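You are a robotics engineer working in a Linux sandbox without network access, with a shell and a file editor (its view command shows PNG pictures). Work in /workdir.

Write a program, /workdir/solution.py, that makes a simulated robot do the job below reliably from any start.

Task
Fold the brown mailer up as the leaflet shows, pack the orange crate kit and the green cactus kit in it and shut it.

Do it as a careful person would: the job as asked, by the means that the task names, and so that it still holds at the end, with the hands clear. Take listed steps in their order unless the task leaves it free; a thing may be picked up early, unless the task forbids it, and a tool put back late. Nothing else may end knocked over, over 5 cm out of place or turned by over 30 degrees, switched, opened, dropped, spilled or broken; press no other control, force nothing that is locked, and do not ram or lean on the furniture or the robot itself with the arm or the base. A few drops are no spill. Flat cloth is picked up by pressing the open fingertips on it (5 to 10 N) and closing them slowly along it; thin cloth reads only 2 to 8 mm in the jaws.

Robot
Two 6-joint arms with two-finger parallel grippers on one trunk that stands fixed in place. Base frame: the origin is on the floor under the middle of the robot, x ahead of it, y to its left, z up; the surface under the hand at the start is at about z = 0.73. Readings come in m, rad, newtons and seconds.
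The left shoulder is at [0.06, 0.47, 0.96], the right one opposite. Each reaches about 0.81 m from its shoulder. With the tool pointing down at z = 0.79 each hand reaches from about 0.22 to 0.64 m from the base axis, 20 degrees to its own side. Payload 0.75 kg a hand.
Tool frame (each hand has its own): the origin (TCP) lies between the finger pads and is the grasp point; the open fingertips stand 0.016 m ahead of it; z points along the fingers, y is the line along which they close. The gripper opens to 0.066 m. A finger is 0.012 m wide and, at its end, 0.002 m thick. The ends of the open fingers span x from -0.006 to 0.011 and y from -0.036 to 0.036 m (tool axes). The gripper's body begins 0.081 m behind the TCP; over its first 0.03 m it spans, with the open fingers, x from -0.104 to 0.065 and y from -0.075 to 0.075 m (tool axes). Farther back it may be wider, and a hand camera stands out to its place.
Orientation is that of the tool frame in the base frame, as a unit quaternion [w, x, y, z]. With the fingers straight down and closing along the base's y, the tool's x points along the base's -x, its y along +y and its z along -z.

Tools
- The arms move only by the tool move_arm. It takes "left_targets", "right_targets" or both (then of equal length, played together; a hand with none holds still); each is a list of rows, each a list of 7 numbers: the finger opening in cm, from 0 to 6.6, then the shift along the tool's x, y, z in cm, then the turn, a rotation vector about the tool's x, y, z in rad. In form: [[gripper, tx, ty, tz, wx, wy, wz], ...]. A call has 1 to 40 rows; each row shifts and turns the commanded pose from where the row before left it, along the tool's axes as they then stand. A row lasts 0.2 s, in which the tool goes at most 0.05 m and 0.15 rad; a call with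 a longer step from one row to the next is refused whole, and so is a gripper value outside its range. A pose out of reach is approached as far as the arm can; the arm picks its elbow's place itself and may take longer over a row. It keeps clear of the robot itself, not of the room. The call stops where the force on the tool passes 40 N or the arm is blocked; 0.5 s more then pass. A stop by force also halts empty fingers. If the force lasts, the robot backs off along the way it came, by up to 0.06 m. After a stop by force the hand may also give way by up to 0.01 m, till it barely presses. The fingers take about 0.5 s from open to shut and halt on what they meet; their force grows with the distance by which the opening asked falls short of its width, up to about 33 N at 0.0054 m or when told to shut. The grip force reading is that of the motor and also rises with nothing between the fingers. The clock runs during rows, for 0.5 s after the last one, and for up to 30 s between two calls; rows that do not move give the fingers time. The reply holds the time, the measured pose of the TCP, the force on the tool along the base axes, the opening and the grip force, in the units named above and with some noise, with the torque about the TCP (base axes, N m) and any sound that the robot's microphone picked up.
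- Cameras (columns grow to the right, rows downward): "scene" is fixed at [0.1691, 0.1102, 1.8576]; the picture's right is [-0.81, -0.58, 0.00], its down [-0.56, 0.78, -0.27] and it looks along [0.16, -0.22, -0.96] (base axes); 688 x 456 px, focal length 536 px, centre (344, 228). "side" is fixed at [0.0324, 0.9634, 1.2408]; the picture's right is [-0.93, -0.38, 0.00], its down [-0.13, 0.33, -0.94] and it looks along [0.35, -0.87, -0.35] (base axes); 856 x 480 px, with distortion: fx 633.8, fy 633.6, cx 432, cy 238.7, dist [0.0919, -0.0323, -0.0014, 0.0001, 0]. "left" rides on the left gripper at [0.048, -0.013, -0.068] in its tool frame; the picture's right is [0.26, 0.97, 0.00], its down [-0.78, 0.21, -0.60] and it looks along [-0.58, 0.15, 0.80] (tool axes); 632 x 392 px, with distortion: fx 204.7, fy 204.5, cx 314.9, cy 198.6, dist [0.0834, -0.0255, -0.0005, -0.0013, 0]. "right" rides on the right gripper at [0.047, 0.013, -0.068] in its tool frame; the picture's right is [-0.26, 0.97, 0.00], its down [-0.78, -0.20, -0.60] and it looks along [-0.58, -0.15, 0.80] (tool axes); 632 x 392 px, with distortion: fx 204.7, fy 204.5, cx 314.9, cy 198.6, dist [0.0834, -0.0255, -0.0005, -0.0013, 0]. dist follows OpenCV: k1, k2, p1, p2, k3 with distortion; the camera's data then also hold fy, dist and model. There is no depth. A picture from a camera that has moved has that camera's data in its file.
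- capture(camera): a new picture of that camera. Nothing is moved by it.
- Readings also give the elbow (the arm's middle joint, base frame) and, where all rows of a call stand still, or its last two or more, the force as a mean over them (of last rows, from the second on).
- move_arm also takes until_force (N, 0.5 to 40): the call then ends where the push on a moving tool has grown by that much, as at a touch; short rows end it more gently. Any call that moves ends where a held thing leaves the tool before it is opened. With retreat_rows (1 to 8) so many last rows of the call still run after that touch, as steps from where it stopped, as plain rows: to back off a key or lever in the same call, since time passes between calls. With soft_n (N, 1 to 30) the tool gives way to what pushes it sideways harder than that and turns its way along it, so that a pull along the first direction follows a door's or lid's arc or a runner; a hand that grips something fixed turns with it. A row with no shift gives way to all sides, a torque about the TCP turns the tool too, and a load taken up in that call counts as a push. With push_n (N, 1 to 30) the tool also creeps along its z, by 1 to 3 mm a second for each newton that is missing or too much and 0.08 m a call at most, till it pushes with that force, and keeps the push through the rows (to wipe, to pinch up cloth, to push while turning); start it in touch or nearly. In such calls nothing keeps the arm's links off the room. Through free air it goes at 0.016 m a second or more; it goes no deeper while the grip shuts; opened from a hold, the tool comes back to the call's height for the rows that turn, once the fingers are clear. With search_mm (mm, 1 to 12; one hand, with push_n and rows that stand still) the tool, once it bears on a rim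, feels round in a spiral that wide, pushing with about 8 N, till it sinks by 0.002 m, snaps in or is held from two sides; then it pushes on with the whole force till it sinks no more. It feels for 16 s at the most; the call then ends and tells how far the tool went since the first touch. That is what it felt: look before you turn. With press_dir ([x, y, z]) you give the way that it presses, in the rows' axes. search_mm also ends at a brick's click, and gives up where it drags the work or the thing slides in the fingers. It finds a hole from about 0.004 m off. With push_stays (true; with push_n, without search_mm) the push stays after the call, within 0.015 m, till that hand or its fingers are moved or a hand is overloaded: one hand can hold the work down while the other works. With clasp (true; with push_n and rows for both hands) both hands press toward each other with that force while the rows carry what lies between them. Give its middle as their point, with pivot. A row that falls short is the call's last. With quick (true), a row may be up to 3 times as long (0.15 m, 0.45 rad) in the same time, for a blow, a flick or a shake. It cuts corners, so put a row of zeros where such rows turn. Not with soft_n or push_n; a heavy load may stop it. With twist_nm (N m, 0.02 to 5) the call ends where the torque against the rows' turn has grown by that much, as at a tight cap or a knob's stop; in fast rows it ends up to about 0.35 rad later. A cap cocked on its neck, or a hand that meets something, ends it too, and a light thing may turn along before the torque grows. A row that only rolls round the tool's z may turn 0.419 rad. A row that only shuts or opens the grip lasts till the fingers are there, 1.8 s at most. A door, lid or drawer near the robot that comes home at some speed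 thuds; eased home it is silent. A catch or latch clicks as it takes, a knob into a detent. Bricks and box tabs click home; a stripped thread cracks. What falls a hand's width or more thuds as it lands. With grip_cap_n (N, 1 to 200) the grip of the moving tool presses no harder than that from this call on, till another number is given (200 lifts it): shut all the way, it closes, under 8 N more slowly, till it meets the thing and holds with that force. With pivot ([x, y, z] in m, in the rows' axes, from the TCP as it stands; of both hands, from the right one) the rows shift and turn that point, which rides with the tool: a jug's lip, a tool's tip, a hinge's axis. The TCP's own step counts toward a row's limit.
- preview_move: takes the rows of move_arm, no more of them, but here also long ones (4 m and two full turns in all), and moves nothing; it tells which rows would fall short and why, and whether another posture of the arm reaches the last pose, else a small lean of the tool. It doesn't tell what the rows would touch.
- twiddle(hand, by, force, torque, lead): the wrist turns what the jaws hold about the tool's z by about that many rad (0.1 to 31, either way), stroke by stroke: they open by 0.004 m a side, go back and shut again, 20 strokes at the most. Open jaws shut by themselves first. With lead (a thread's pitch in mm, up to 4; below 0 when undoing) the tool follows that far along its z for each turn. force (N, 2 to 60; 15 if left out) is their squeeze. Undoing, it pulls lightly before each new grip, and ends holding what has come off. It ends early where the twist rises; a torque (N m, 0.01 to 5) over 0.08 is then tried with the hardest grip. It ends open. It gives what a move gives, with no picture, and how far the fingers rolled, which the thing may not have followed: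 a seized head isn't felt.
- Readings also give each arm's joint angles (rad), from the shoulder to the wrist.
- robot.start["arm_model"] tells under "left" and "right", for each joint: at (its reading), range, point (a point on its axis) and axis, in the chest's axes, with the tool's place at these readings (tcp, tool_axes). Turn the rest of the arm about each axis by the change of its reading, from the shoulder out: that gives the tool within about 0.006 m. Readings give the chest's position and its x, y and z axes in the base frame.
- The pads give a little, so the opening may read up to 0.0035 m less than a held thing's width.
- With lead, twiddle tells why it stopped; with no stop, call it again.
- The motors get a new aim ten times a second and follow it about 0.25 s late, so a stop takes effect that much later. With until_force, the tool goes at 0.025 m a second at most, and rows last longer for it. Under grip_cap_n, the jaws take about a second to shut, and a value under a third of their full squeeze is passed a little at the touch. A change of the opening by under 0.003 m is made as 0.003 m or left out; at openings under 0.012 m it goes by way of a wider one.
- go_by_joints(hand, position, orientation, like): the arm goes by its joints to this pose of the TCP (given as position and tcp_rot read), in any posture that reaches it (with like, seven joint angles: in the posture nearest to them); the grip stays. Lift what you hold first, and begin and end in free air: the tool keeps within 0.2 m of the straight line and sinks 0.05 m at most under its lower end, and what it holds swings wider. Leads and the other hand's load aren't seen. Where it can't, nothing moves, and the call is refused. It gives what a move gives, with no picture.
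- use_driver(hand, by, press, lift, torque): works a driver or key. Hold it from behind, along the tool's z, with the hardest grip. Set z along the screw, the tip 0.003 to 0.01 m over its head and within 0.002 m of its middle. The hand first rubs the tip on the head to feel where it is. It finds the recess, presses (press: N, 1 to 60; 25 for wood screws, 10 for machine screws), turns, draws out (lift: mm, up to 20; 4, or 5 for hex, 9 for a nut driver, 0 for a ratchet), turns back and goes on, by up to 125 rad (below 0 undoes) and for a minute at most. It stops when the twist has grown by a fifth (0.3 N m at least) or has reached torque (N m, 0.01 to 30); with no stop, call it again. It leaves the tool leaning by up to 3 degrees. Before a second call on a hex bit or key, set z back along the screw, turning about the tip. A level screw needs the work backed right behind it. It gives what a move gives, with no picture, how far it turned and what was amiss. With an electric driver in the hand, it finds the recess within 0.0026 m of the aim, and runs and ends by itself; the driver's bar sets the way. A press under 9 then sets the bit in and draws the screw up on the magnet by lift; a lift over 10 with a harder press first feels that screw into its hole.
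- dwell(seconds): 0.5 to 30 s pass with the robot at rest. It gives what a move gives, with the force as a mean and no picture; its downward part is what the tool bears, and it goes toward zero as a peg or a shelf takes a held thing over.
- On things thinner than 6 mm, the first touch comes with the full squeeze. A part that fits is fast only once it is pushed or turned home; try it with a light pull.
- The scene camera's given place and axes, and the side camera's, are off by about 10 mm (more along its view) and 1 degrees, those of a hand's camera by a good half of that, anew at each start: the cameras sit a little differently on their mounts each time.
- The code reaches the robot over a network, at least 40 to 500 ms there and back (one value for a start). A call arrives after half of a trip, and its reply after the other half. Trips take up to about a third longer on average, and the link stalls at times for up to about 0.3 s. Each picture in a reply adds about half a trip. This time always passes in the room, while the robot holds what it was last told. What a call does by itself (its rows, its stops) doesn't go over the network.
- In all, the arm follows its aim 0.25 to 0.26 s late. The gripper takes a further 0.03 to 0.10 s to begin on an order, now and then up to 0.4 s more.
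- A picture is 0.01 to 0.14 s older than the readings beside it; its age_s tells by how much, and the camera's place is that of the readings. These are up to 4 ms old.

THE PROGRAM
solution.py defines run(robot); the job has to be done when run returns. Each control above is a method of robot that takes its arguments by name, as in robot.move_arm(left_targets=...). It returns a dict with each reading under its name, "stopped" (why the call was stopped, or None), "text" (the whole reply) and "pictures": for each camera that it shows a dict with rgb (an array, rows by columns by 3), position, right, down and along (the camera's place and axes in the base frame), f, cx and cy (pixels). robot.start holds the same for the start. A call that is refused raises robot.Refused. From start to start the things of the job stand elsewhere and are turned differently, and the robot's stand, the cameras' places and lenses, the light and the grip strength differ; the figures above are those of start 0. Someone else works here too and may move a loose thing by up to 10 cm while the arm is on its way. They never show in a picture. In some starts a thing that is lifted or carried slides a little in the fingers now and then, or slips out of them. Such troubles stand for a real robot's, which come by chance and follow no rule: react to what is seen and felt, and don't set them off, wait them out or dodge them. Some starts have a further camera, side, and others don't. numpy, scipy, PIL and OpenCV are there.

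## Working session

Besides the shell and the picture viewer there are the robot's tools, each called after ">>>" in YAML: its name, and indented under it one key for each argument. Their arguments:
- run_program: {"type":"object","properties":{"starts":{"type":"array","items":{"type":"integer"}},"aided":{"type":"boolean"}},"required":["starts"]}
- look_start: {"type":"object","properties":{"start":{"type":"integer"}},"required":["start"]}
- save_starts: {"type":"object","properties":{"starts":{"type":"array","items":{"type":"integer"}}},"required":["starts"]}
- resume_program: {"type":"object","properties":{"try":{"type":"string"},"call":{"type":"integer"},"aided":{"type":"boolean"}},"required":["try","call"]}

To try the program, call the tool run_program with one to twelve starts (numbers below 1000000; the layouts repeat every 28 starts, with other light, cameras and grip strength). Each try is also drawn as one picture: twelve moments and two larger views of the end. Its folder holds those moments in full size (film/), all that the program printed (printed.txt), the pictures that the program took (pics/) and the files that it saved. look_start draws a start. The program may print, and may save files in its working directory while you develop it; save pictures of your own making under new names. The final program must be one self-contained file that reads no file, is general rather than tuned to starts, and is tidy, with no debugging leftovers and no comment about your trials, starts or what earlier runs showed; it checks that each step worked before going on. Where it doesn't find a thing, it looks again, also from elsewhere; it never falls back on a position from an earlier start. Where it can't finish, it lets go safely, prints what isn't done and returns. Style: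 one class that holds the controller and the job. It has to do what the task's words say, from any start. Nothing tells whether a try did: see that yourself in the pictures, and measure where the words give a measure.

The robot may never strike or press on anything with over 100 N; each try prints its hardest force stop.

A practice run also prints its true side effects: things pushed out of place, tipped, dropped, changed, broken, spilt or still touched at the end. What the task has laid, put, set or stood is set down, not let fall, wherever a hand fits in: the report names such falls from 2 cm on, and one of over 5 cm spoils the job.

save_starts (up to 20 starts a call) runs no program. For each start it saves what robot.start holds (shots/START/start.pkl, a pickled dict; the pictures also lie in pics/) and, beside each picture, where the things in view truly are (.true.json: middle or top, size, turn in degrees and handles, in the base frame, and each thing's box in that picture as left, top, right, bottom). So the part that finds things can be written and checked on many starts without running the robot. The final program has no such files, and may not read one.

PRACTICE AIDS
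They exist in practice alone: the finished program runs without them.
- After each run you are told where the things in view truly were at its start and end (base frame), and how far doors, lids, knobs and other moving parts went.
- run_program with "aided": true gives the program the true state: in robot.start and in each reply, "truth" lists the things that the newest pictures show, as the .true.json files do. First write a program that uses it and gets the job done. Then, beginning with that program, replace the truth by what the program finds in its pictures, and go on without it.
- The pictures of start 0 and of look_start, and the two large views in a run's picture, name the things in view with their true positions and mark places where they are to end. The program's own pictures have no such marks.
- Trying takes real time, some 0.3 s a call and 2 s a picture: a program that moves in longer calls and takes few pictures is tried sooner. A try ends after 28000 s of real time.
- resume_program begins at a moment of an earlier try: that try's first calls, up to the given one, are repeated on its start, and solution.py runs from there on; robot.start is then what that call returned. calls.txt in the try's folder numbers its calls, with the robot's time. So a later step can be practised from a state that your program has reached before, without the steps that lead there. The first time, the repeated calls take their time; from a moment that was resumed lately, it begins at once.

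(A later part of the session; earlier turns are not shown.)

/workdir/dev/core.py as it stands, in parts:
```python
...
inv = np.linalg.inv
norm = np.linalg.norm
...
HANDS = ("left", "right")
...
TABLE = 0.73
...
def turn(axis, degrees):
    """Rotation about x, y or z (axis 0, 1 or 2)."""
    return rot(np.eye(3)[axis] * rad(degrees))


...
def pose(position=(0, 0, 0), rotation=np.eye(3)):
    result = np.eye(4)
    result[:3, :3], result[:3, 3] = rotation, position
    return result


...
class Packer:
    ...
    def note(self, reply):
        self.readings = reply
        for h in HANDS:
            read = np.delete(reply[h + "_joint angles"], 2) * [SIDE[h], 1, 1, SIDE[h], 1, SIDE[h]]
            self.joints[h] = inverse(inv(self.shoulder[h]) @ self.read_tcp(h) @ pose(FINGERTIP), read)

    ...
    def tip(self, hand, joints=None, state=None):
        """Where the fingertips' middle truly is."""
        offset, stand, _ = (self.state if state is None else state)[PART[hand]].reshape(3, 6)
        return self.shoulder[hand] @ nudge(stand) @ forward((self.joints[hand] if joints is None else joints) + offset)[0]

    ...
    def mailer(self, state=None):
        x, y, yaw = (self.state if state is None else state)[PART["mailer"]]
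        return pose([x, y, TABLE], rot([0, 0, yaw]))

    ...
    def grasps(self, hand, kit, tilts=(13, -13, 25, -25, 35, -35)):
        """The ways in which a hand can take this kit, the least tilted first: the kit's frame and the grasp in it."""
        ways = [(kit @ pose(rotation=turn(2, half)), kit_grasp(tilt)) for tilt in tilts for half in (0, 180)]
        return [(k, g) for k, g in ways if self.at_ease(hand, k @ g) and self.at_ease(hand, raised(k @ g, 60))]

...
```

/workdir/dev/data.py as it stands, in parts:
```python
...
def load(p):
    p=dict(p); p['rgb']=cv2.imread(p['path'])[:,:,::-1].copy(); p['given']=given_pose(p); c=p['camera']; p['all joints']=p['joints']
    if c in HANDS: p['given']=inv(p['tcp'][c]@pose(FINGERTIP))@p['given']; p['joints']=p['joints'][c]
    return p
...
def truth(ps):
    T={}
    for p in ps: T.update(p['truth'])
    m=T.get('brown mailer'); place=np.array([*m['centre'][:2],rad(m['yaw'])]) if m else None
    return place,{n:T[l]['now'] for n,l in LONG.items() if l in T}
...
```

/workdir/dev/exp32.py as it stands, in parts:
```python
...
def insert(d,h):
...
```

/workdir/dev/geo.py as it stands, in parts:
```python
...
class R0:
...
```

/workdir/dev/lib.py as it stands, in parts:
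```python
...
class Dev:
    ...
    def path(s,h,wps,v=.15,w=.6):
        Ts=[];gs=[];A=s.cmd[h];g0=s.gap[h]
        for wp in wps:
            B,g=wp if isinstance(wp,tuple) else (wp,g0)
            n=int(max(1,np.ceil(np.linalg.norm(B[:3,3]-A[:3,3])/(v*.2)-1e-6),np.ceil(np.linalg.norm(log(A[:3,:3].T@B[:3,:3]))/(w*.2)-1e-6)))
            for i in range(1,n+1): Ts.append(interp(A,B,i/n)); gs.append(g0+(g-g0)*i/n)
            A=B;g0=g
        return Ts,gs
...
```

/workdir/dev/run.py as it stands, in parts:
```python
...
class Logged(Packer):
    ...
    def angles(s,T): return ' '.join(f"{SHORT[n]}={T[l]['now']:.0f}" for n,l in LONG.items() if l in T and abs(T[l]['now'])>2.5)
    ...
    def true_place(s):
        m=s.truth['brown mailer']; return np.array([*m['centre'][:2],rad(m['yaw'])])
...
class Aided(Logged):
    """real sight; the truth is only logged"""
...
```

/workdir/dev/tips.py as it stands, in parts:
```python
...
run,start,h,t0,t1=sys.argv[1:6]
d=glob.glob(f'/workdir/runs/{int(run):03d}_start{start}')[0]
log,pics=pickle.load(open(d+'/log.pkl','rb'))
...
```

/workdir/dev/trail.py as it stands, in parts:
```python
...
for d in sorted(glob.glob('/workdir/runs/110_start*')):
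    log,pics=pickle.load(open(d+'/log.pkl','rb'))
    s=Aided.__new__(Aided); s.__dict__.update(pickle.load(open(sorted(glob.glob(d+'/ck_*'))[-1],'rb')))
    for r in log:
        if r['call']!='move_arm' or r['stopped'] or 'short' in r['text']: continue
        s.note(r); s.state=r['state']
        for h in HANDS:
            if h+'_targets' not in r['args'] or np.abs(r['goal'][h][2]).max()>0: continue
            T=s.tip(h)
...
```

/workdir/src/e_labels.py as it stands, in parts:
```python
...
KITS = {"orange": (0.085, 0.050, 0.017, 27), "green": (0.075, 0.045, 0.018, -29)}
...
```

View /workdir/tmp/a.png

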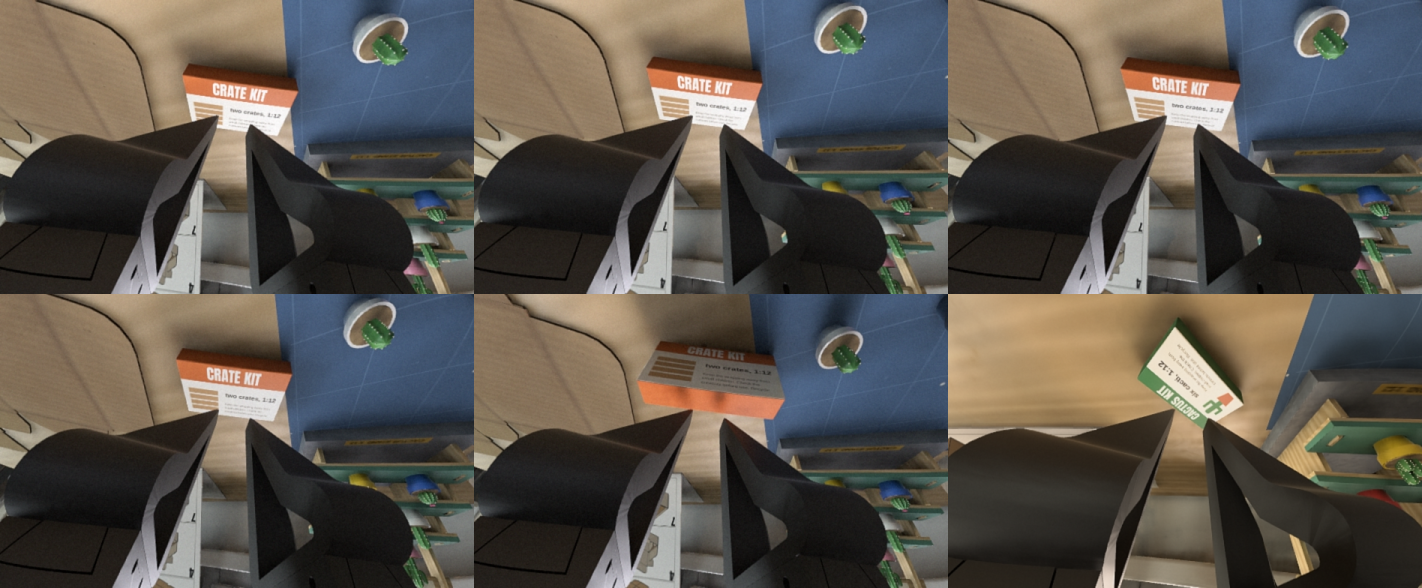

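```bash
cd /workdir && cat dev/dry.py | head -60; grep -n "^KITS" -A3 src/e_labels.py; sed -n '/^def match_kit/,$p' src/e_labels.py
```

```text
"""dry run of the whole job: python3 dev/dry.py start first last"""
import sys,os,json,glob; sys.path.insert(0,'/workdir/dev')
from geo import *
import traceback
import core; core.match_kit=lambda n,v,a,r:(0,a)
class D(Dry,Packer):
    def grip(s,h,g,cap=200):
        s.goal[h]=(s.goal[h][0],g,s.goal[h][2]); s.heard+='click' if s.clicky else ''
        s.readings[h+'_finger_gap']=g if g else .009 if traceback.extract_stack()[-2].name=="clamp_side" else s.width if cap<50 else .002; return s.readings[h+'_finger_gap']
    clicky=False; width=.009
    def tamp(s,h): s.clicky=True; Packer.tamp(s,h); s.clicky=False
    def look(s,*n): return [None]*3
    def lag(s,h): return 0
    def locate_kit(s,n): s.width=KITS[n][1]; return s.kits[n]
    def find_kit(s,n,h,near): return near
    def packed(s,n): return True
    def pull_near(s,n,k):
        Packer.pull_near(s,n,k); s.kits[n]=pose([*s.goal[s.last][0][:2,3],TABLE],k[:3,:3]); print('   pulled',n)
    def slide(s,h,by): s.last=h; return Packer.slide(s,h,by)
    def calibrate(s):
        for l,r in zip(*map(s.viewpoints,HANDS)): s.fly(gap=OPEN,left=l,right=r)
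        print('   views',[int((s.viewpoints(h)[0]-s.spot(h,*VIEWS[0],WORK))[1,3]*1000) for h in HANDS],int((s.mailer()-WORK)[1,3]*1000))
        return True
    def find_mailer(s): s.step_aside(*HANDS); return True
    def withdraw(s): raise SystemExit('withdraw')
    def probe(s,t):
        if 'mishap' in t: print(t)
for n in map(int,sys.argv[1].split(',')):
    d=D(R0(n)); d.verbose=bool(os.environ.get('V'))
    T={t['name']:t for f in glob.glob(f'/workdir/shots/{n}/pics/*.true.json') for t in json.load(open(f))['things']}
    m=T['brown mailer']; d.begin(*m['centre'][:2],m['yaw'])
    for k in KITS:
        t=next(t for a,t in T.items() if a.startswith(k)); d.kits[k]=pose([*t['centre'][:2],TABLE],turn(2,t['yaw']-90))
    for i,(what,*step) in enumerate(d.steps()):
        if int(sys.argv[2])<=i<=int(sys.argv[3]):
            r=d.rows; d.attempt(what,*step); print(f'== {n}: {i} {what} {(d.rows-r)*.2:.0f}s')
    if os.environ.get('SHOW'): d.show(*map(int,os.environ['SHOW'].split(',')))
2:KITS = {"orange": (0.085, 0.050, 0.017, 27), "green": (0.075, 0.045, 0.018, -29)}
3-# Its top face, painted in patches: from and to in shares of its width, then of its length, and the colour.
4-WHITE, WOOD = (230, 228, 220), (175, 148, 108)
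5-PRINT = {"orange": [(-0.5, -0.2, -0.5, 0.5, (222, 108, 45)), (-0.45, -0.25, -0.25, 0.25, (228, 175, 140)),
def match_kit(name, view, around, reach):
    _, rough = search_kit(name, view, around, reach, range(0, 360, 10), 0.004)
    return search_kit(name, view, rough, 0.007, np.arange(-8, 9), 0.0008)
```

```bash
cd /workdir && sed -n 1,58p src/e_labels.py && cat > dev/farkits.py <<'EOF'
import sys,os,json,glob; sys.path.insert(0,'/workdir/dev')
from geo import *
class D(Dry,Packer): pass
for n in range(28):
    d=D(R0(n))
    T={t['name']:t for f in glob.glob(f'/workdir/shots/{n}/pics/*.true.json') for t in json.load(open(f))['things']}
    for k in KITS:
        t=next(t for a,t in T.items() if a.startswith(k)); K=pose([*t['centre'][:2],TABLE],turn(2,t['yaw']-90))
        if any(d.grasps(h,K) for h in HANDS): continue
        o=f"{n} {k} {K[:2,3]*1000} sh {d.shoulder['left'][:3,3]*1000}"
        for h in HANDS:
            a=(K-d.shoulder[h])[:2,3]; mis=(np.degrees(np.arctan2(a[1],a[0]))-t['yaw']+90)%180-90
            o+=f' | {h[0]} r{norm(a)*1000:.0f} mis{mis:.0f}'
        print(o)
EOF
python3 dev/farkits.py
```

```text
# A kit: its length, width and height (m), and its place across the box (mm). Its frame lies under its middle, y along it.
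KITS = {"orange": (0.085, 0.050, 0.017, 27), "green": (0.075, 0.045, 0.018, -29)}
# Its top face, painted in patches: from and to in shares of its width, then of its length, and the colour.
WHITE, WOOD = (230, 228, 220), (175, 148, 108)
PRINT = {"orange": [(-0.5, -0.2, -0.5, 0.5, (222, 108, 45)), (-0.45, -0.25, -0.25, 0.25, (228, 175, 140)),
                    (-0.07, 0.4, -0.44, -0.15, (220, 182, 132))],
         "green": [(-0.5, -0.2, -0.5, 0.5, (65, 150, 72)), (-0.45, -0.25, -0.28, 0.28, (150, 195, 150)),
                   (-0.12, 0.2, -0.4, -0.19, (140, 185, 135)), (0.23, 0.43, -0.37, -0.23, (215, 115, 65))]}


def hues(name, rgb):
    """How much each pixel has of a kit's colour, and of white."""
    red, green, blue = cv2.split(np.log(rgb.astype(np.float32) + 15))
    colour = red - green - 0.17 if name == "orange" else green - np.maximum(red, blue) + 0.02
    return [np.clip(colour, 0, 0.35), np.minimum(np.minimum(red, green), blue) - 5]


def label(name, cell, yaw):
    """A kit's top face with a rim of table, turned by this yaw, and the cells that it covers."""
    length, width = KITS[name][:2]
    span = np.arange(-int(0.057 / cell), int(0.057 / cell) + 1) * cell
    across, along = np.moveaxis(np.dstack(np.meshgrid(span, span)) @ turn(2, yaw)[:2, :2] / [width, length], -1, 0)

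    def cover(left, right, near, far):
        return (np.clip(np.minimum(across - left, right - across) * width / cell + 0.5, 0, 1)
                * np.clip(np.minimum(along - near, far - along) * length / cell + 0.5, 0, 1))[..., None]

    image = np.array(WOOD, float)
    for *patch, colour in [(-0.5, 0.5, -0.5, 0.5, WHITE)] + PRINT[name]:
        image = image + cover(*patch) * (colour - image)
    return hues(name, image), cover(-0.6, 0.6, -0.56, 0.56)[..., 0].astype(np.float32)


def search_kit(name, view, around, reach, yaws, cell):
    """Best match of a kit in the plane of the pose `around`, within reach of it: how alike it is, and its pose."""
    def total(image, kernel):
        return cv2.matchTemplate(image, kernel, cv2.TM_CCORR)

    half = int(0.057 / cell)
    span = np.arange(-half - int(reach / cell), half + int(reach / cell) + 1) * cell
    points = apply(view["back"] @ around, np.dstack(np.meshgrid(span, span, KITS[name][2])))
    at = pixels(view, points)
    softness = np.median(norm(np.diff(at, axis=0), axis=-1)) / 2.5
    valid = (sample(view["free"], at) * (points[..., 2] > 0.02)).astype(np.float32)
    layers = [layer * valid for layer in hues(name, sample(blur(view["rgb"], np.clip(softness, 0.3, 2)), at))]
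    best = (-np.inf, 0, 0, 0)
    for yaw in yaws:
        models, mask = label(name, cell, yaw)
        count, score = total(valid, mask) + 1, 1
        for layer, model in zip(layers, models):
            model = (model - np.sum(model * mask) / mask.sum()) * mask
            mean, whole = total(layer, mask) / count, np.sum(model ** 2)
            varied = np.maximum(total(layer ** 2, mask) - count * mean ** 2, 0) + 0.1 * whole
            score = score * np.maximum(total(layer, model) - mean * total(valid, model), 0) / np.sqrt(varied * whole)
        _, peak, _, (column, row) = cv2.minMaxLoc(score)
        best = max(best, (peak, span[column + half], span[row + half], yaw))
    return best[0], around @ pose([*best[1:3], 0], turn(2, best[3]))

1 orange [574. 127.] sh [ 59.8 470.2 959.8] | l r618 mis81 | r r788 mis-16
2 green [575. 108.] sh [ 59.9 469.9 960. ] | l r630 mis59 | r r774 mis-38
3 orange [583. 101.] sh [ 60.1 470.  959.9] | l r640 mis-78 | r r774 mis5
5 green [594.  57.] sh [ 60. 470. 960.] | l r675 mis-59 | r r750 mis24
7 green [649. 199.] sh [ 60.  469.9 959.8] | l r648 mis-61 | r r891 mis13
9 orange [650. 110.] sh [ 60.  470.2 959.9] | l r691 mis49 | r r827 mis-55
12 orange [557.   4.] sh [ 59.9 470.  960. ] | l r681 mis36 | r r687 mis-57
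14 orange [599.  53.] sh [ 60.  469.8 960.1] | l r681 mis42 | r r751 mis-56
15 orange [605. 122.] sh [ 60.1 470.1 959.9] | l r647 mis52 | r r805 mis-48
16 orange [556. 156.] sh [ 60. 470. 960.] | l r587 mis-88 | r r799 mis-4
```

```bash
cd /workdir && cat dev/geo.py | cut -c1-220; python3 - <<'EOF'
import json,glob
for n in (1,9):
    T={(t['name'],tuple(t['centre'])):t for f in glob.glob(f'/workdir/shots/{n}/pics/*.true.json') for t in json.load(open(f))['things'] if 'centre' in t}
    print(n,[(a[:22],[round(x*1000) for x in c],[round(x*1000) for x in t.get('size',[])]) for (a,c),t in T.items() if 'mailer' not in a])
EOF
```

```text
"""dry run: kinematics and clearances of the job's paths, no simulator"""
import pickle,os
from core import *
import core
from scipy.spatial import cKDTree
np.set_printoptions(precision=1,suppress=True,linewidth=190)
def boxpts(x,y,z,step=8):
    g=[np.linspace(a,b,max(2,int((b-a)/step)+1)) for a,b in(x,y,z)]
    P=np.stack(np.meshgrid(*g),-1).reshape(-1,3)
    return P[np.any([np.isin(P[:,i],(g[i][0],g[i][-1])) for i in range(3)],0)]
def parts(hand,gap):
    out={}
    for s,n in((1,'f+'),(-1,'f-')):
        P=[]
        for d in np.r_[0:30:2,30:98:5]:
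            w=4.8+min(d,75)*.31; t=2+min(d,75)*.39
            for u in np.linspace(-1,1,5):
                P+= [(u*w,s*gap*500,-d),(u*max(4.8,w*.45),s*(gap*500+t),-d)]
        out[n]=np.array(P)
    out['rail']=boxpts((-23,17),(-75,75),(-131,-97))
    out['d405']=np.vstack([boxpts((-110,-62),(-22,22),(-166,-100)),boxpts((-62,-20),(-15,15),(-150,-125))])
    out['cam']=boxpts((34,60),np.array((-12,12))+13*SIDE[hand],(-104,-80))
    out['body']=boxpts((-25,25),(-30,30),(-230,-131),12)
    return {k:v/1000 for k,v in out.items()}
def panel_pts(name,step=.003):
    o=np.array(PANELS[name][3],np.float32)/1000; lo,hi=o.min(0),o.max(0)
    G=np.stack(np.meshgrid(*[np.linspace(a,b,int((b-a)/step)+2) for a,b in zip(lo,hi)]),-1).reshape(-1,2)
    G=G[[cv2.pointPolygonTest(o*1000,tuple(map(float,g*1000)),True)>-.1 for g in G]]
    return np.c_[G,np.full(len(G),.0015)]
PP={n:panel_pts(n) for n in PANELS}; TREES={n:cKDTree(p) for n,p in PP.items()}
def clear(hand,T,gap,M,fold,lim=8,skip=()):
    res={}; F=panel_frames(fold)
    for k,P in parts(hand,gap).items():
        W=apply(T,P)
        if k[0]!='f':
            z=(W[:,2].min()-TABLE)*1000
            if z<lim: res[k,'table']=z
        d=np.hypot(np.maximum(W[:,0]-.18,0),np.maximum(W[:,2]-.835,0)).min()*1000
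        if d<lim+5: res[k,'plate']=d
        for n in PANELS:
            if n in skip or (k[0]=='f' and np.allclose(F[n],np.eye(4))): continue
            d=TREES[n].query(apply(inv(M@F[n]),W),distance_upper_bound=.03)[0].min()*1000-1.5
            if d<(lim if k[0]!='f' else lim/2): res[k,n]=d
    return res
def hands_apart(A,B):
    a,b=[np.vstack([apply(T,p) for p in parts(h,g).values()]) for h,(T,g) in zip(HANDS,(A,B))]
    return cKDTree(a).query(b)[0].min()*1000
def draw(items,M,fold,views=((-90,35),(0,10),(-90,90)),size=520,scale=1000,centre=(0,.02,.08)):
    ims=[]; F=panel_frames(fold)
    for az,el in views:
        e=np.array([np.cos(rad(az))*np.cos(rad(el)),np.sin(rad(az))*np.cos(rad(el)),np.sin(rad(el))]); r=np.array([-np.sin(rad(az)),np.cos(rad(az)),0]); u=np.cross(e,r)
        px=lambda P:np.round(np.c_[(P-centre)@r,-(P-centre)@u]*scale+size/2).astype(np.int32)
        im=np.full((size,size,3),255,np.uint8)
        for n in PANELS: cv2.polylines(im,[px(apply(F[n],corners(n,.0015)))],True,(30,90,160),1,cv2.LINE_AA)
        for h,T,g in items:
            for k,P in parts(h,g).items(): cv2.polylines(im,[cv2.convexHull(px(apply(inv(M)@T,P)))],True,(200,0,0) if h=='left' else (0,130,0),1,cv2.LINE_AA)
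        ims.append(im)
    return np.hstack(ims)
class R0:
    class Refused(Exception): pass
    def __init__(s,n): s.start=pickle.load(open(f'/workdir/shots/{n%28}/start.pkl','rb'))
class Dry:
    """mixin: replaces motion and sight"""
    verbose=True
    def begin(s,x,y,yaw): s.state[-3:]=x,y,rad(yaw); s.rows=0; s.n=0; s.cmd={}; s.snaps=[]
    def p(s,*a): print(*a)
    def move(s,speed=.2,spin=.65,rest=0,free=False,**paths):
        import traceback
        extra={k:paths.pop(k) for k in list(paths) if k not in HANDS}
        rows={h:s.sampled(h,p if isinstance(p,list) else [p],speed,spin) for h,p in paths.items()}
        N=max(map(len,rows.values())); s.rows+=N+rest+3; s.n+=1; worst={}; msg=[]; hh=ca=1e3; lo={h:np.full(6,9.) for h in rows}; hi={h:-lo[h] for h in rows}; jump=0
        for i in range(N):
            for h,r in rows.items():
                s.goal[h]=T,g,f=r[min(i,len(r)-1)]; q=inverse(inv(s.shoulder[h])@T,s.joints[h]); jump=max(jump,np.abs(q-s.joints[h]).max()); s.joints[h]=s.planned[h]=q
                lo[h]=np.minimum(lo[h],q); hi[h]=np.maximum(hi[h],q)
                s.cmd[h]=s.shoulder[h]@forward(q+GIVE*(forward(q)[1].T@f))[0],g
                for k,d in clear(h,T,g,s.mailer(),s.fold).items(): worst[(h[0],)+k]=min(d,worst.get((h[0],)+k,99))
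            hh=min(hh,hands_apart(*[s.goal[h][:2] for h in HANDS]))
            if hh<70 and len(s.cmd)==2: ca=min(ca,hands_apart(*[s.cmd[h] for h in HANDS]))
        for h in rows:
            if lo[h][2]<.55: msg.append(f'{h} REACH q3={lo[h][2]:.2f}')
            if lo[h][4]<.26 and hi[h][4]>-.26: msg.append(f'{h} SING q5={lo[h][4]:.2f}..{hi[h][4]:.2f}')
            if hi[h][1]>1.14: msg.append(f'{h} Q2LIM {hi[h][1]:.2f}')
            if hi[h][4]>2.1 or lo[h][4]<-1.75: msg.append(f'{h} Q5LIM')
            for j in(3,5):
                if max(hi[h][j],-lo[h][j])>2.9: msg.append(f'{h} Q{j+1}LIM {lo[h][j]:.2f}..{hi[h][j]:.2f}')
        if jump>.45: msg.append(f'JUMP {jump:.2f}')
        if hh<20 or ca<12: msg.append(f'HANDS {hh:.0f} cmd {ca:.0f}')
        st=[f'{f.name}:{f.lineno}' for f in traceback.extract_stack()[:-1] if f.name not in('<module>','run','attempt','fly')][-2:]
        c=' '.join(f"{a}.{b}/{''.join(w[0] for w in n.split()) if ' ' in n else n}={d:.0f}" for (a,b,n),d in worst.items())
        if s.verbose or msg or c: print(s.n,'>'.join(st),''.join(h[0] for h in rows),N,*msg,c)
        s.snaps.append(([(h,*s.goal[h][:2]) for h in HANDS],s.mailer(),dict(s.fold)))
        return True
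    def tip(s,hand,joints=None,state=None): return s.shoulder[hand]@forward(s.joints[hand] if joints is None else joints)[0]
    def show(s,*ns,**k): cv2.imwrite('/workdir/tmp/a.png',np.vstack([draw(*s.snaps[n-1],**k) for n in ns]))
def cloud(hand,T,gap,every=3): return np.vstack([apply(T,p[::every]) for p in parts(hand,gap).values()])
def card(M,fold,raised=True):
    F=panel_frames(fold); P=[apply(M@F[n],PP[n][::2]) for n in PANELS if not np.allclose(F[n],np.eye(4))]
    return np.vstack(P) if P else np.zeros((0,3))
def kin_margin(d,h,T):
    q=inverse(inv(d.shoulder[h])@T,np.array([0,0,1.5,0,1.,0]))
    return min((q[2]-.55)*100,(1.15-q[1])*200,(abs(q[4])-.26)*100,(2.1-q[4])*100,(2.9-abs(q[5]))*100,(2.9-abs(q[3]))*100)
def search_holder(d,h,others,folds,ranges,n=1500,gap=0,top=5,z=3):
    """others: (pose,gap) of the other hand; folds: fold dicts; ranges: x,y,az,slope,roll"""
    o='left' if h=='right' else 'right'; M=d.mailer()
    TH=cKDTree(np.vstack([cloud(o,k[0],k[1]) for k in others])); C=np.vstack([card(M,f) for f in folds]+[np.full((1,3),9.)]); TC=cKDTree(C)
    PS=parts(h,gap); P=np.vstack([p[::3] for p in PS.values()]); B=np.vstack([p[::3] for k,p in PS.items() if k[0]!='f'])
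    def score(v):
        T=d.spot(h,(v[0],v[1],z),*v[2:]); k=kin_margin(d,h,T)
        if k<0: return (k,k,0,0,0)
        W=apply(T,P); b=apply(T,B)
        s=(k+15,TH.query(W,distance_upper_bound=.06)[0].min()*1000-8,TC.query(W,distance_upper_bound=.06)[0].min()*1000,min((b[:,2].min()-TABLE)*1000,np.hypot(np.maximum(W[:,0]-.18,0),np.maximum(W[:,2]-.835,0)).min()*100
        return (min(s),*s)
    R=np.array(ranges,float); rng=np.random.default_rng(0); V=rng.uniform(R[:,0],R[:,1],(n//2,5)); S=[score(v) for v in V]
    for it in range(10):
        best=np.argsort([-s[0] for s in S])[:12]; N=np.clip(V[rng.choice(best,n//20)]+rng.normal(0,1,(n//20,5))*(R[:,1]-R[:,0])*.06,R[:,0],R[:,1])
        V=np.vstack([V,N]); S+=[score(v) for v in N]
    shown=[]
    for i in np.argsort([-s[0] for s in S]):
        if all(np.abs((V[i]-u)/(R[:,1]-R[:,0]+1e-6)).max()>.25 for u in shown):
            shown.append(V[i]); print(np.round(V[i]),'min,kin+15,hand-8,card,table',np.round(S[i]))
            if len(shown)>=top: break
def best_orientation(d,h,point,fold,ranges,other=None,touch=(),n=500,gap=0,near=None):
    """orientation with most clearance; fingers may touch the panels in `touch`"""
    M=d.mailer(); F=panel_frames(fold); PS=parts(h,gap)
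    def tree(names): return cKDTree(np.vstack([apply(M@F[k],PP[k]) for k in names if not np.allclose(F[k],np.eye(4))]+[np.full((1,3),9.)]))
    TA=tree(PANELS); TF=tree([k for k in PANELS if k not in touch]); TH=cKDTree(cloud(*other)) if other else None
    B=np.vstack([p[::2] for k,p in PS.items() if k[0]!='f']); Fi=np.vstack([p[::2] for k,p in PS.items() if k[0]=='f'])
    def score(v):
        T=d.spot(h,point,*v); k=kin_margin(d,h,T); b=apply(T,B); f=apply(T,Fi)
        s=(k+12,TA.query(b,distance_upper_bound=.05)[0].min()*1000,TF.query(f,distance_upper_bound=.05)[0].min()*1000+12,(b[:,2].min()-TABLE)*1000,TH.query(b,distance_upper_bound=.06)[0].min()*1000-8 if TH else 99)
        return (min(min(s),25)-(0 if near is None else .08*norm(v-near)),*s)
    R=np.array(ranges,float); rng=np.random.default_rng(0); V=rng.uniform(R[:,0],R[:,1],(n//2,3)); S=[score(v) for v in V]
    for it in range(8):
        best=np.argsort([-s[0] for s in S])[:6]; N=np.clip(V[rng.choice(best,n//16)]+rng.normal(0,1,(n//16,3))*(R[:,1]-R[:,0])*.04,R[:,0],R[:,1])
        V=np.vstack([V,N]); S+=[score(v) for v in N]
    i=np.argmax([s[0] for s in S]); print(np.round(point),np.round(V[i]),'kin+12,body,finger+12,table,hand-8',np.round(S[i][1:])); return V[i]
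1 [('orange crate kit', [574, 127, 738], [85, 50, 17]), ('green cactus kit', [332, 78, 739], [75, 45, 18]), ('pink-potted cactus', [430, 215, 753], [20, 20, 46])]
9 [('orange crate kit', [650, 110, 738], [85, 50, 17]), ('green cactus kit', [534, 92, 739], [75, 45, 18]), ('plant shelf board', [475, 624, 734], [136, 30, 8]), ('plant shelf board', [536, 624, 734], [136, 30, 8])]
```

```bash
cd /workdir && python3 - <<'EOF'
import cv2,numpy as np,glob
ims=[]
for n in (3,9,7,14):
    f=sorted(glob.glob(f'shots/{n}/pics/*scene.png'))[0]; i=cv2.imread(f); ims.append(cv2.resize(i,(600,400),interpolation=cv2.INTER_AREA))
cv2.imwrite('tmp/a.png',np.vstack([np.hstack(ims[:2]),np.hstack(ims[2:])]))
EOF
```

```text
(no output)
```

View /workdir/tmp/a.png

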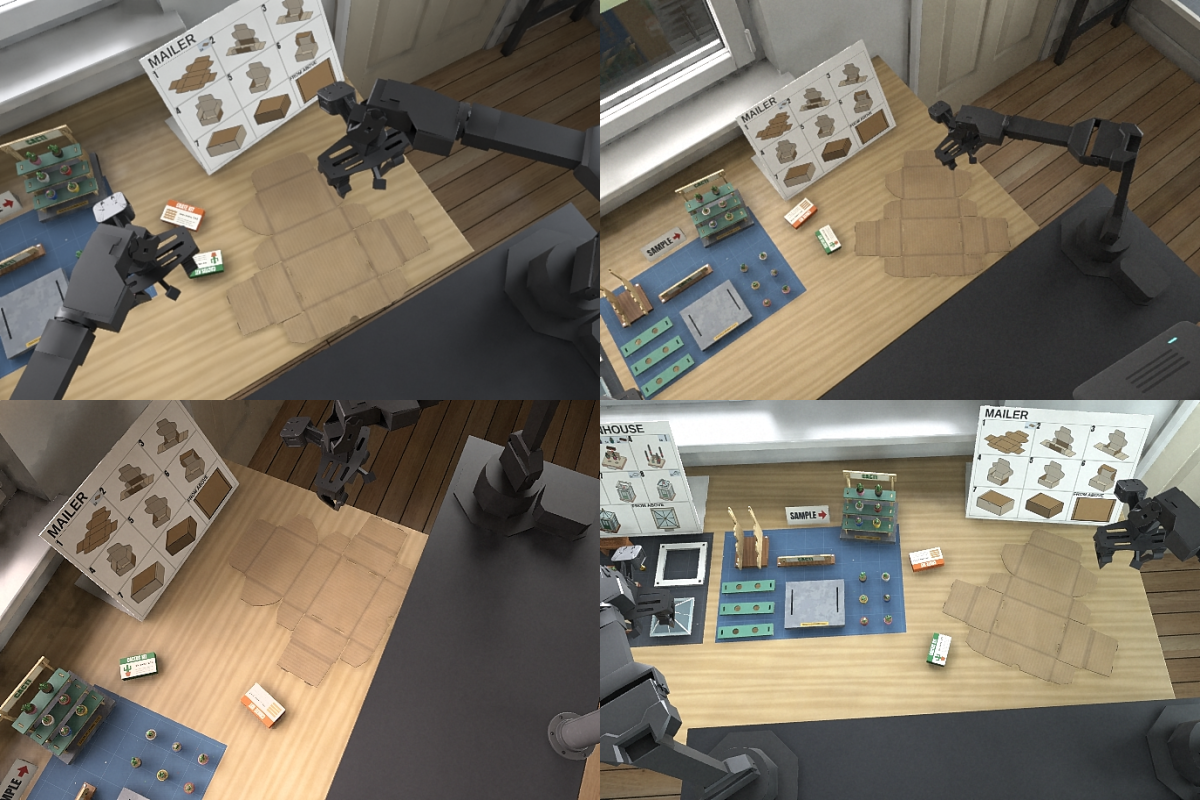

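```bash
cd /workdir && cat > dev/calls.py <<'EOF'
"""calls.py run start c0 c1 : per call, the true mailer pose and both fingertips in its frame"""
import sys,glob,pickle; sys.path.insert(0,'/workdir/dev')
from run import *
run,start,c0,c1=sys.argv[1:5]
d=glob.glob(f'/workdir/runs/{int(run):03d}_start{start}')[0]
log,pics=pickle.load(open(d+'/log.pkl','rb'))
s=Aided.__new__(Aided); s.__dict__.update(pickle.load(open(sorted(glob.glob(d+'/ck_*'))[-1],'rb'))); s.truth=dict(s.truth)
I=lambda v:','.join(f'{x:.0f}' for x in v)
for r in log:
    seen={t['name'].replace('brown mailer ',''):t for t in r.get('truth',[])}; s.truth.update(seen)
    if int(c0)<=r['ncall']<=int(c1):
        s.note(r); s.state=r['state'].copy(); s.state[-3:]=s.true_place()+s.gauge; B=inv(s.mailer()); o=''
        for h in HANDS:
            if h+'_targets' in r['args'] or r['call']!='move_arm':
                T=B@s.tip(h); o+=f" {h[0]}({I(T[:3,3]*1000)}) goal({I((B@r['goal'][h][0])[:3,3]*1000)}) g{r[h+'_finger_gap']*1000:.0f} F({I(B[:3,:3]@r[h+'_ft_force'])})"
        print(r['ncall'],r['where'].split('>')[-1],I(s.true_place()*[1e3,1e3,57.3]),o,s.angles(seen) if os.environ.get('A') else '',(r['stopped'] or '')[:20])
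EOF
python3 dev/calls.py 110 161 444 463
```

```text
444 grip:816 400,-30,-91  l(-140,-18,37) goal(-137,-16,39) g0 F(-2,-4,4)  
445 resync:823 400,-30,-91  l(-141,-19,34) goal(-137,-16,39) g0 F(-1,-1,3) r(22,-12,5) goal(23,-15,3) g26 F(-1,0,19)  
446 resync:829 400,-30,-91  l(-141,-19,32) goal(-137,-16,39) g0 F(1,0,5) r(22,-12,5) goal(23,-15,3) g26 F(2,-2,36)  
447 withdraw:1153 400,-30,-91  l(-147,-21,23) goal(-141,-19,32) g8 F(1,0,3) r(22,-13,5) goal(22,-12,5) g31 F(3,-3,26)  
448 withdraw:1162 400,-30,-91  l(-218,-24,106) goal(-216,-22,110) g8 F(4,7,-6)  
449 withdraw:1163 400,-30,-91  l(-276,-25,127) goal(-276,-23,130) g8 F(3,8,-4)  
450 withdraw:1162 386,-55,-92  r(49,-14,81) goal(38,-3,110) g33 F(-7,6,-4)  
451 withdraw:1163 386,-55,-92  r(108,-8,105) goal(98,-1,130) g33 F(-6,6,-2)  
452 withdraw:1164 386,-55,-92  l(-220,-66,167) goal(-219,-63,170) g40 F(0,2,-5) r(207,-54,156) goal(201,-49,170) g40 F(-5,5,-3)  
456 hold_floor:1543 386,-55,-92  r(62,-28,94) goal(51,-17,120) g26 F(6,-5,1)  
457 hold:1067 375,-69,-94  r(26,-17,9) goal(11,-6,33) g26 F(6,-4,2)  
461 hold:1070 376,-70,-96  r(25,-13,4) goal(24,-17,3) g26 F(-7,9,36)  
462 slide:1081 377,-69,-96  r(24,-13,5) goal(-19,2,3) g26 F(3,-2,12)  stopped in row 3 (ri
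463 slide:1081 388,-52,-97  l(-209,-84,172) goal(-209,-83,170) g40 F(-1,-1,0) r(24,-13,5) goal(-1,-7,3) g26 F(-8,4,-1)  stopped in row 3 (ri
```

```bash
cd /workdir; python3 - <<'EOF'
import pickle,numpy as np,glob
np.set_printoptions(precision=1,suppress=True,linewidth=170)
for d in sorted(glob.glob('runs/10[5-9]_*'))+sorted(glob.glob('runs/110_*')):
  try: L,P=pickle.load(open(d+'/log.pkl','rb'))
  except Exception: continue
  for i,r in enumerate(L):
    if r['call']=='go_by_joints' and (d[5:8]!='110' or d[-3:] in('161','141') and i<470):
        print(d[5:],r['ncall'],r['args']['hand'])
        for h in('left','right'): print('    ',h[0],*[f"{(x['aim'][h][:3,3]-x[h+'_position'])*1000}" for x in L[i-1:i+7] if 'aim' in x and h in x['aim']])
EOF
```

```text
  File "<stdin>", line 7, in <module>
KeyError: 'call'
```

```bash
cd /workdir && python3 - <<'EOF'
import pickle,numpy as np,glob
np.set_printoptions(precision=0,suppress=True,linewidth=190)
for d in sorted(glob.glob('runs/109_*'))+sorted(glob.glob('runs/110_*')):
  L,P=pickle.load(open(d+'/log.pkl','rb')); n=0
  for i,r in enumerate(L):
    if r.get('call')=='go_by_joints' and n<2:
        n+=1; print(d[5:],r['ncall'],r['args']['hand'],r['text'][:0])
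        for h in('left','right'): print('    ',h[0],*[f"{(x['aim'][h][:3,3]-x[h+'_position'])*1000}{'*' if h+'_targets' in x['args'] else ''}" for x in L[i-1:i+8] if 'aim' in x and h in x['aim']])
EOF
```

```text
109_start133 402 left 
     l [-6.  3. -5.]* [-5.  2. -2.] [-1. -2.  1.]* [-0. -2.  2.] [-0. -2.  2.] [-0. -2.  2.] [-1. -2.  1.]* [ 5. -2.  3.]* [  0. -10.  -0.]*
     r [ 3. -3.  4.]* [ 3. -3.  4.] [ 2. -2.  3.]* [-2.  2.  1.]* [-3.  1.  1.]* [-18. -14. -26.]* [-18. -14. -26.] [-18. -14. -26.] [-18. -14. -26.]
110_start140 143 left 
     l [ 1. -2. -3.] [ 2. -3.  0.] [ 0. -3.  2.]* [ 2. -5.  5.]* [ 6. -2. 14.]* [0. 1. 8.]* [ 2. -0.  8.] [ 2. -0.  8.] [ 2. -0.  8.]*
     r [ 16.   5. -14.]* [0. 0. 0.] [0. 0. 0.]* [2. 3. 2.]* [2. 3. 3.] [2. 2. 3.] [ 2.  6. 14.]* [ 2. -4.  6.]* [ 2. -4.  6.]*
110_start140 155 left 
     l [ 3. -5.  5.]* [ 0. -0.  3.] [ 1. -1.  4.]* [ 2. -6.  4.]* [ 1. -0.  2.] [ 1. -1.  3.]* [ 2. -5.  4.]* [ 1. -0.  3.] [ 2. -2.  3.]*
     r [-1. -0. -5.]* [0. 1. 1.] [1. 1. 1.]* [-4. -3. -5.]* [0. 0. 0.] [0. 0. 1.]* [-4. -3. -5.]* [ 1. -0.  0.] [ 1. -0.  0.]*
110_start141 43 left 
     l [ 2.  5. -3.]* [4. 3. 4.] [5. 1. 8.]* [ 1. -1.  1.]* [ 1. -1.  1.] [ 1. -1.  2.] [ 3.  0. 16.]* [ 3. -1. 16.]* [ 0. -1.  7.]*
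     r [ 1. -3.  3.] [ 1. -3.  3.] [2. 1. 2.]* [ 3. -0.  3.]* [ 2. -1.  4.]* [ 3. -1.  1.]* [ 2. -0.  0.] [ 2. -0.  0.] [2. 6. 2.]*
110_start141 69 left 
     l [-0. -3.  2.]* [ 2. -5.  9.] [ 3. -6.  9.]* [-0. -2.  0.]* [-0. -2.  1.] [ 0. -2.  1.] [ 1. -2. 16.]* [ 1. -2. 13.]* [ 1. -0.  5.]*
     r [ 1.  1. -2.] [ 1.  1. -2.] [-2.  1. -2.]* [-2. -1.  0.]* [ 2. -3.  5.]* [ 1. -3.  2.]* [ 0. -2.  2.] [ 0. -2.  2.] [2. 4. 1.]*
110_start147 43 left 
     l [-0.  6. -4.]* [4. 5. 7.] [ 3.  1. 12.]* [1. 1. 1.]* [1. 1. 1.] [ 1. -1. 15.]* [-0. -3. 14.]* [-2. -3.  8.]* [0. 1. 3.]*
     r [ 1. -2.  3.] [ 1. -2.  3.] [1. 1. 2.]* [ 2. -0.  4.]* [ 3. -0.  2.]* [ 3. -0.  2.] [ 2. -0.  2.] [ 2.  5. -0.]* [-3.  1. -1.]*
110_start147 60 left 
     l [-0. -4.  1.]* [ 3. -6.  9.] [ 3. -4.  9.]* [-0. -1.  1.]* [-0. -1.  1.] [ 1. -2. 19.]* [ 2. -2. 18.]* [-1. -3.  8.]* [1. 1. 3.]*
     r [-2.  2. -0.] [-2.  2. -0.] [-0.  2. -0.]* [-0.  0. -0.]* [ 3. -4.  1.]* [ 3. -4.  1.] [ 3. -4.  1.] [4. 2. 1.]* [ 1. -3. -1.]*
110_start150 100 left 
     l [-66. -40. -24.]* [-0. -1.  0.] [-0. -1.  0.]* [-0.  3. -5.]* [-0.  3. -5.] [-0.  3. -5.] [ 5. -3. 19.]* [ 4. -1. 15.]* [0. 1. 9.]*
     r [ 63. -51. -20.]* [0. 0. 0.] [0. 0. 0.]* [ 1. -3. -5.]* [ 2. -2.  6.]* [ 1. -2.  5.]* [ 3. -1.  5.] [ 3. -1.  5.] [ 1.  1. -1.]*
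110_start150 127 left 
     l [-16.   9. -31.]* [0. 0. 0.] [0. 0. 0.]* [ 1.  3. -4.]* [ 1.  4. -5.] [ 1.  4. -5.] [ 5. -3. 24.]* [ 3. -4. 21.]* [-1.  0.  8.]*
     r [ -7.  -7. -18.]* [0. 0. 0.] [0. 0. 0.]* [ 0. -2. -4.]* [ 7.  2. 22.]* [ 5.  2. 18.]* [ 6.  2. 18.] [ 6.  2. 18.] [ 2.  3. 14.]*
110_start153 60 left 
     l [-0. -2.  3.]* [ 1. -1.  2.] [ 0. -1.  3.]* [-1. -2.  3.]* [ 6.  0. 13.]* [0. 1. 7.]* [1. 1. 7.] [1. 0. 7.] [ 1. -5.  6.]*
     r [ 12. 104. -18.]* [1. 0. 0.] [ 1.  0. -0.]* [-1.  1. -3.]* [-1.  1. -3.] [-1.  1. -3.] [0. 1. 3.]* [-1.  2.  2.]* [-4.  4. -0.]*
110_start161 445 left 
     l [ 1.  2. -4.]* [ 2.  1. -1.] [1. 1. 0.]* [2. 2. 1.]* [1. 1. 7.]* [1. 2. 6.]* [2. 2. 6.] [2. 2. 6.] [ 3. -3. 11.]*
     r [-16. -16. -30.] [-16. -16. -30.] [-16. -16. -30.]* [ 4. -3. -4.]* [ 4. -3. -3.] [ 4. -3. -3.] [12.  6. 32.]* [ 7.  5. 28.]* [ 5.  2. 17.]*
110_start161 464 left 
     l [ 1. -1.  6.]* [ 1. -1.  3.] [ 1. -1.  3.]* [-0. -1. -0.]* [ 1. -0.  7.]* [ 1. -1.  7.] [ 2. -1.  7.] [ 2. -6.  5.]* [ 1. -5.  4.]
     r [ -5.  13. -25.]* [0. 0. 0.] [0. 1. 0.]* [1. 0. 1.]* [1. 0. 1.] [ 1. -1.  4.]* [-0.  1.  3.]* [ 0. -0.  1.]* [ 2.  6. -2.]*
```

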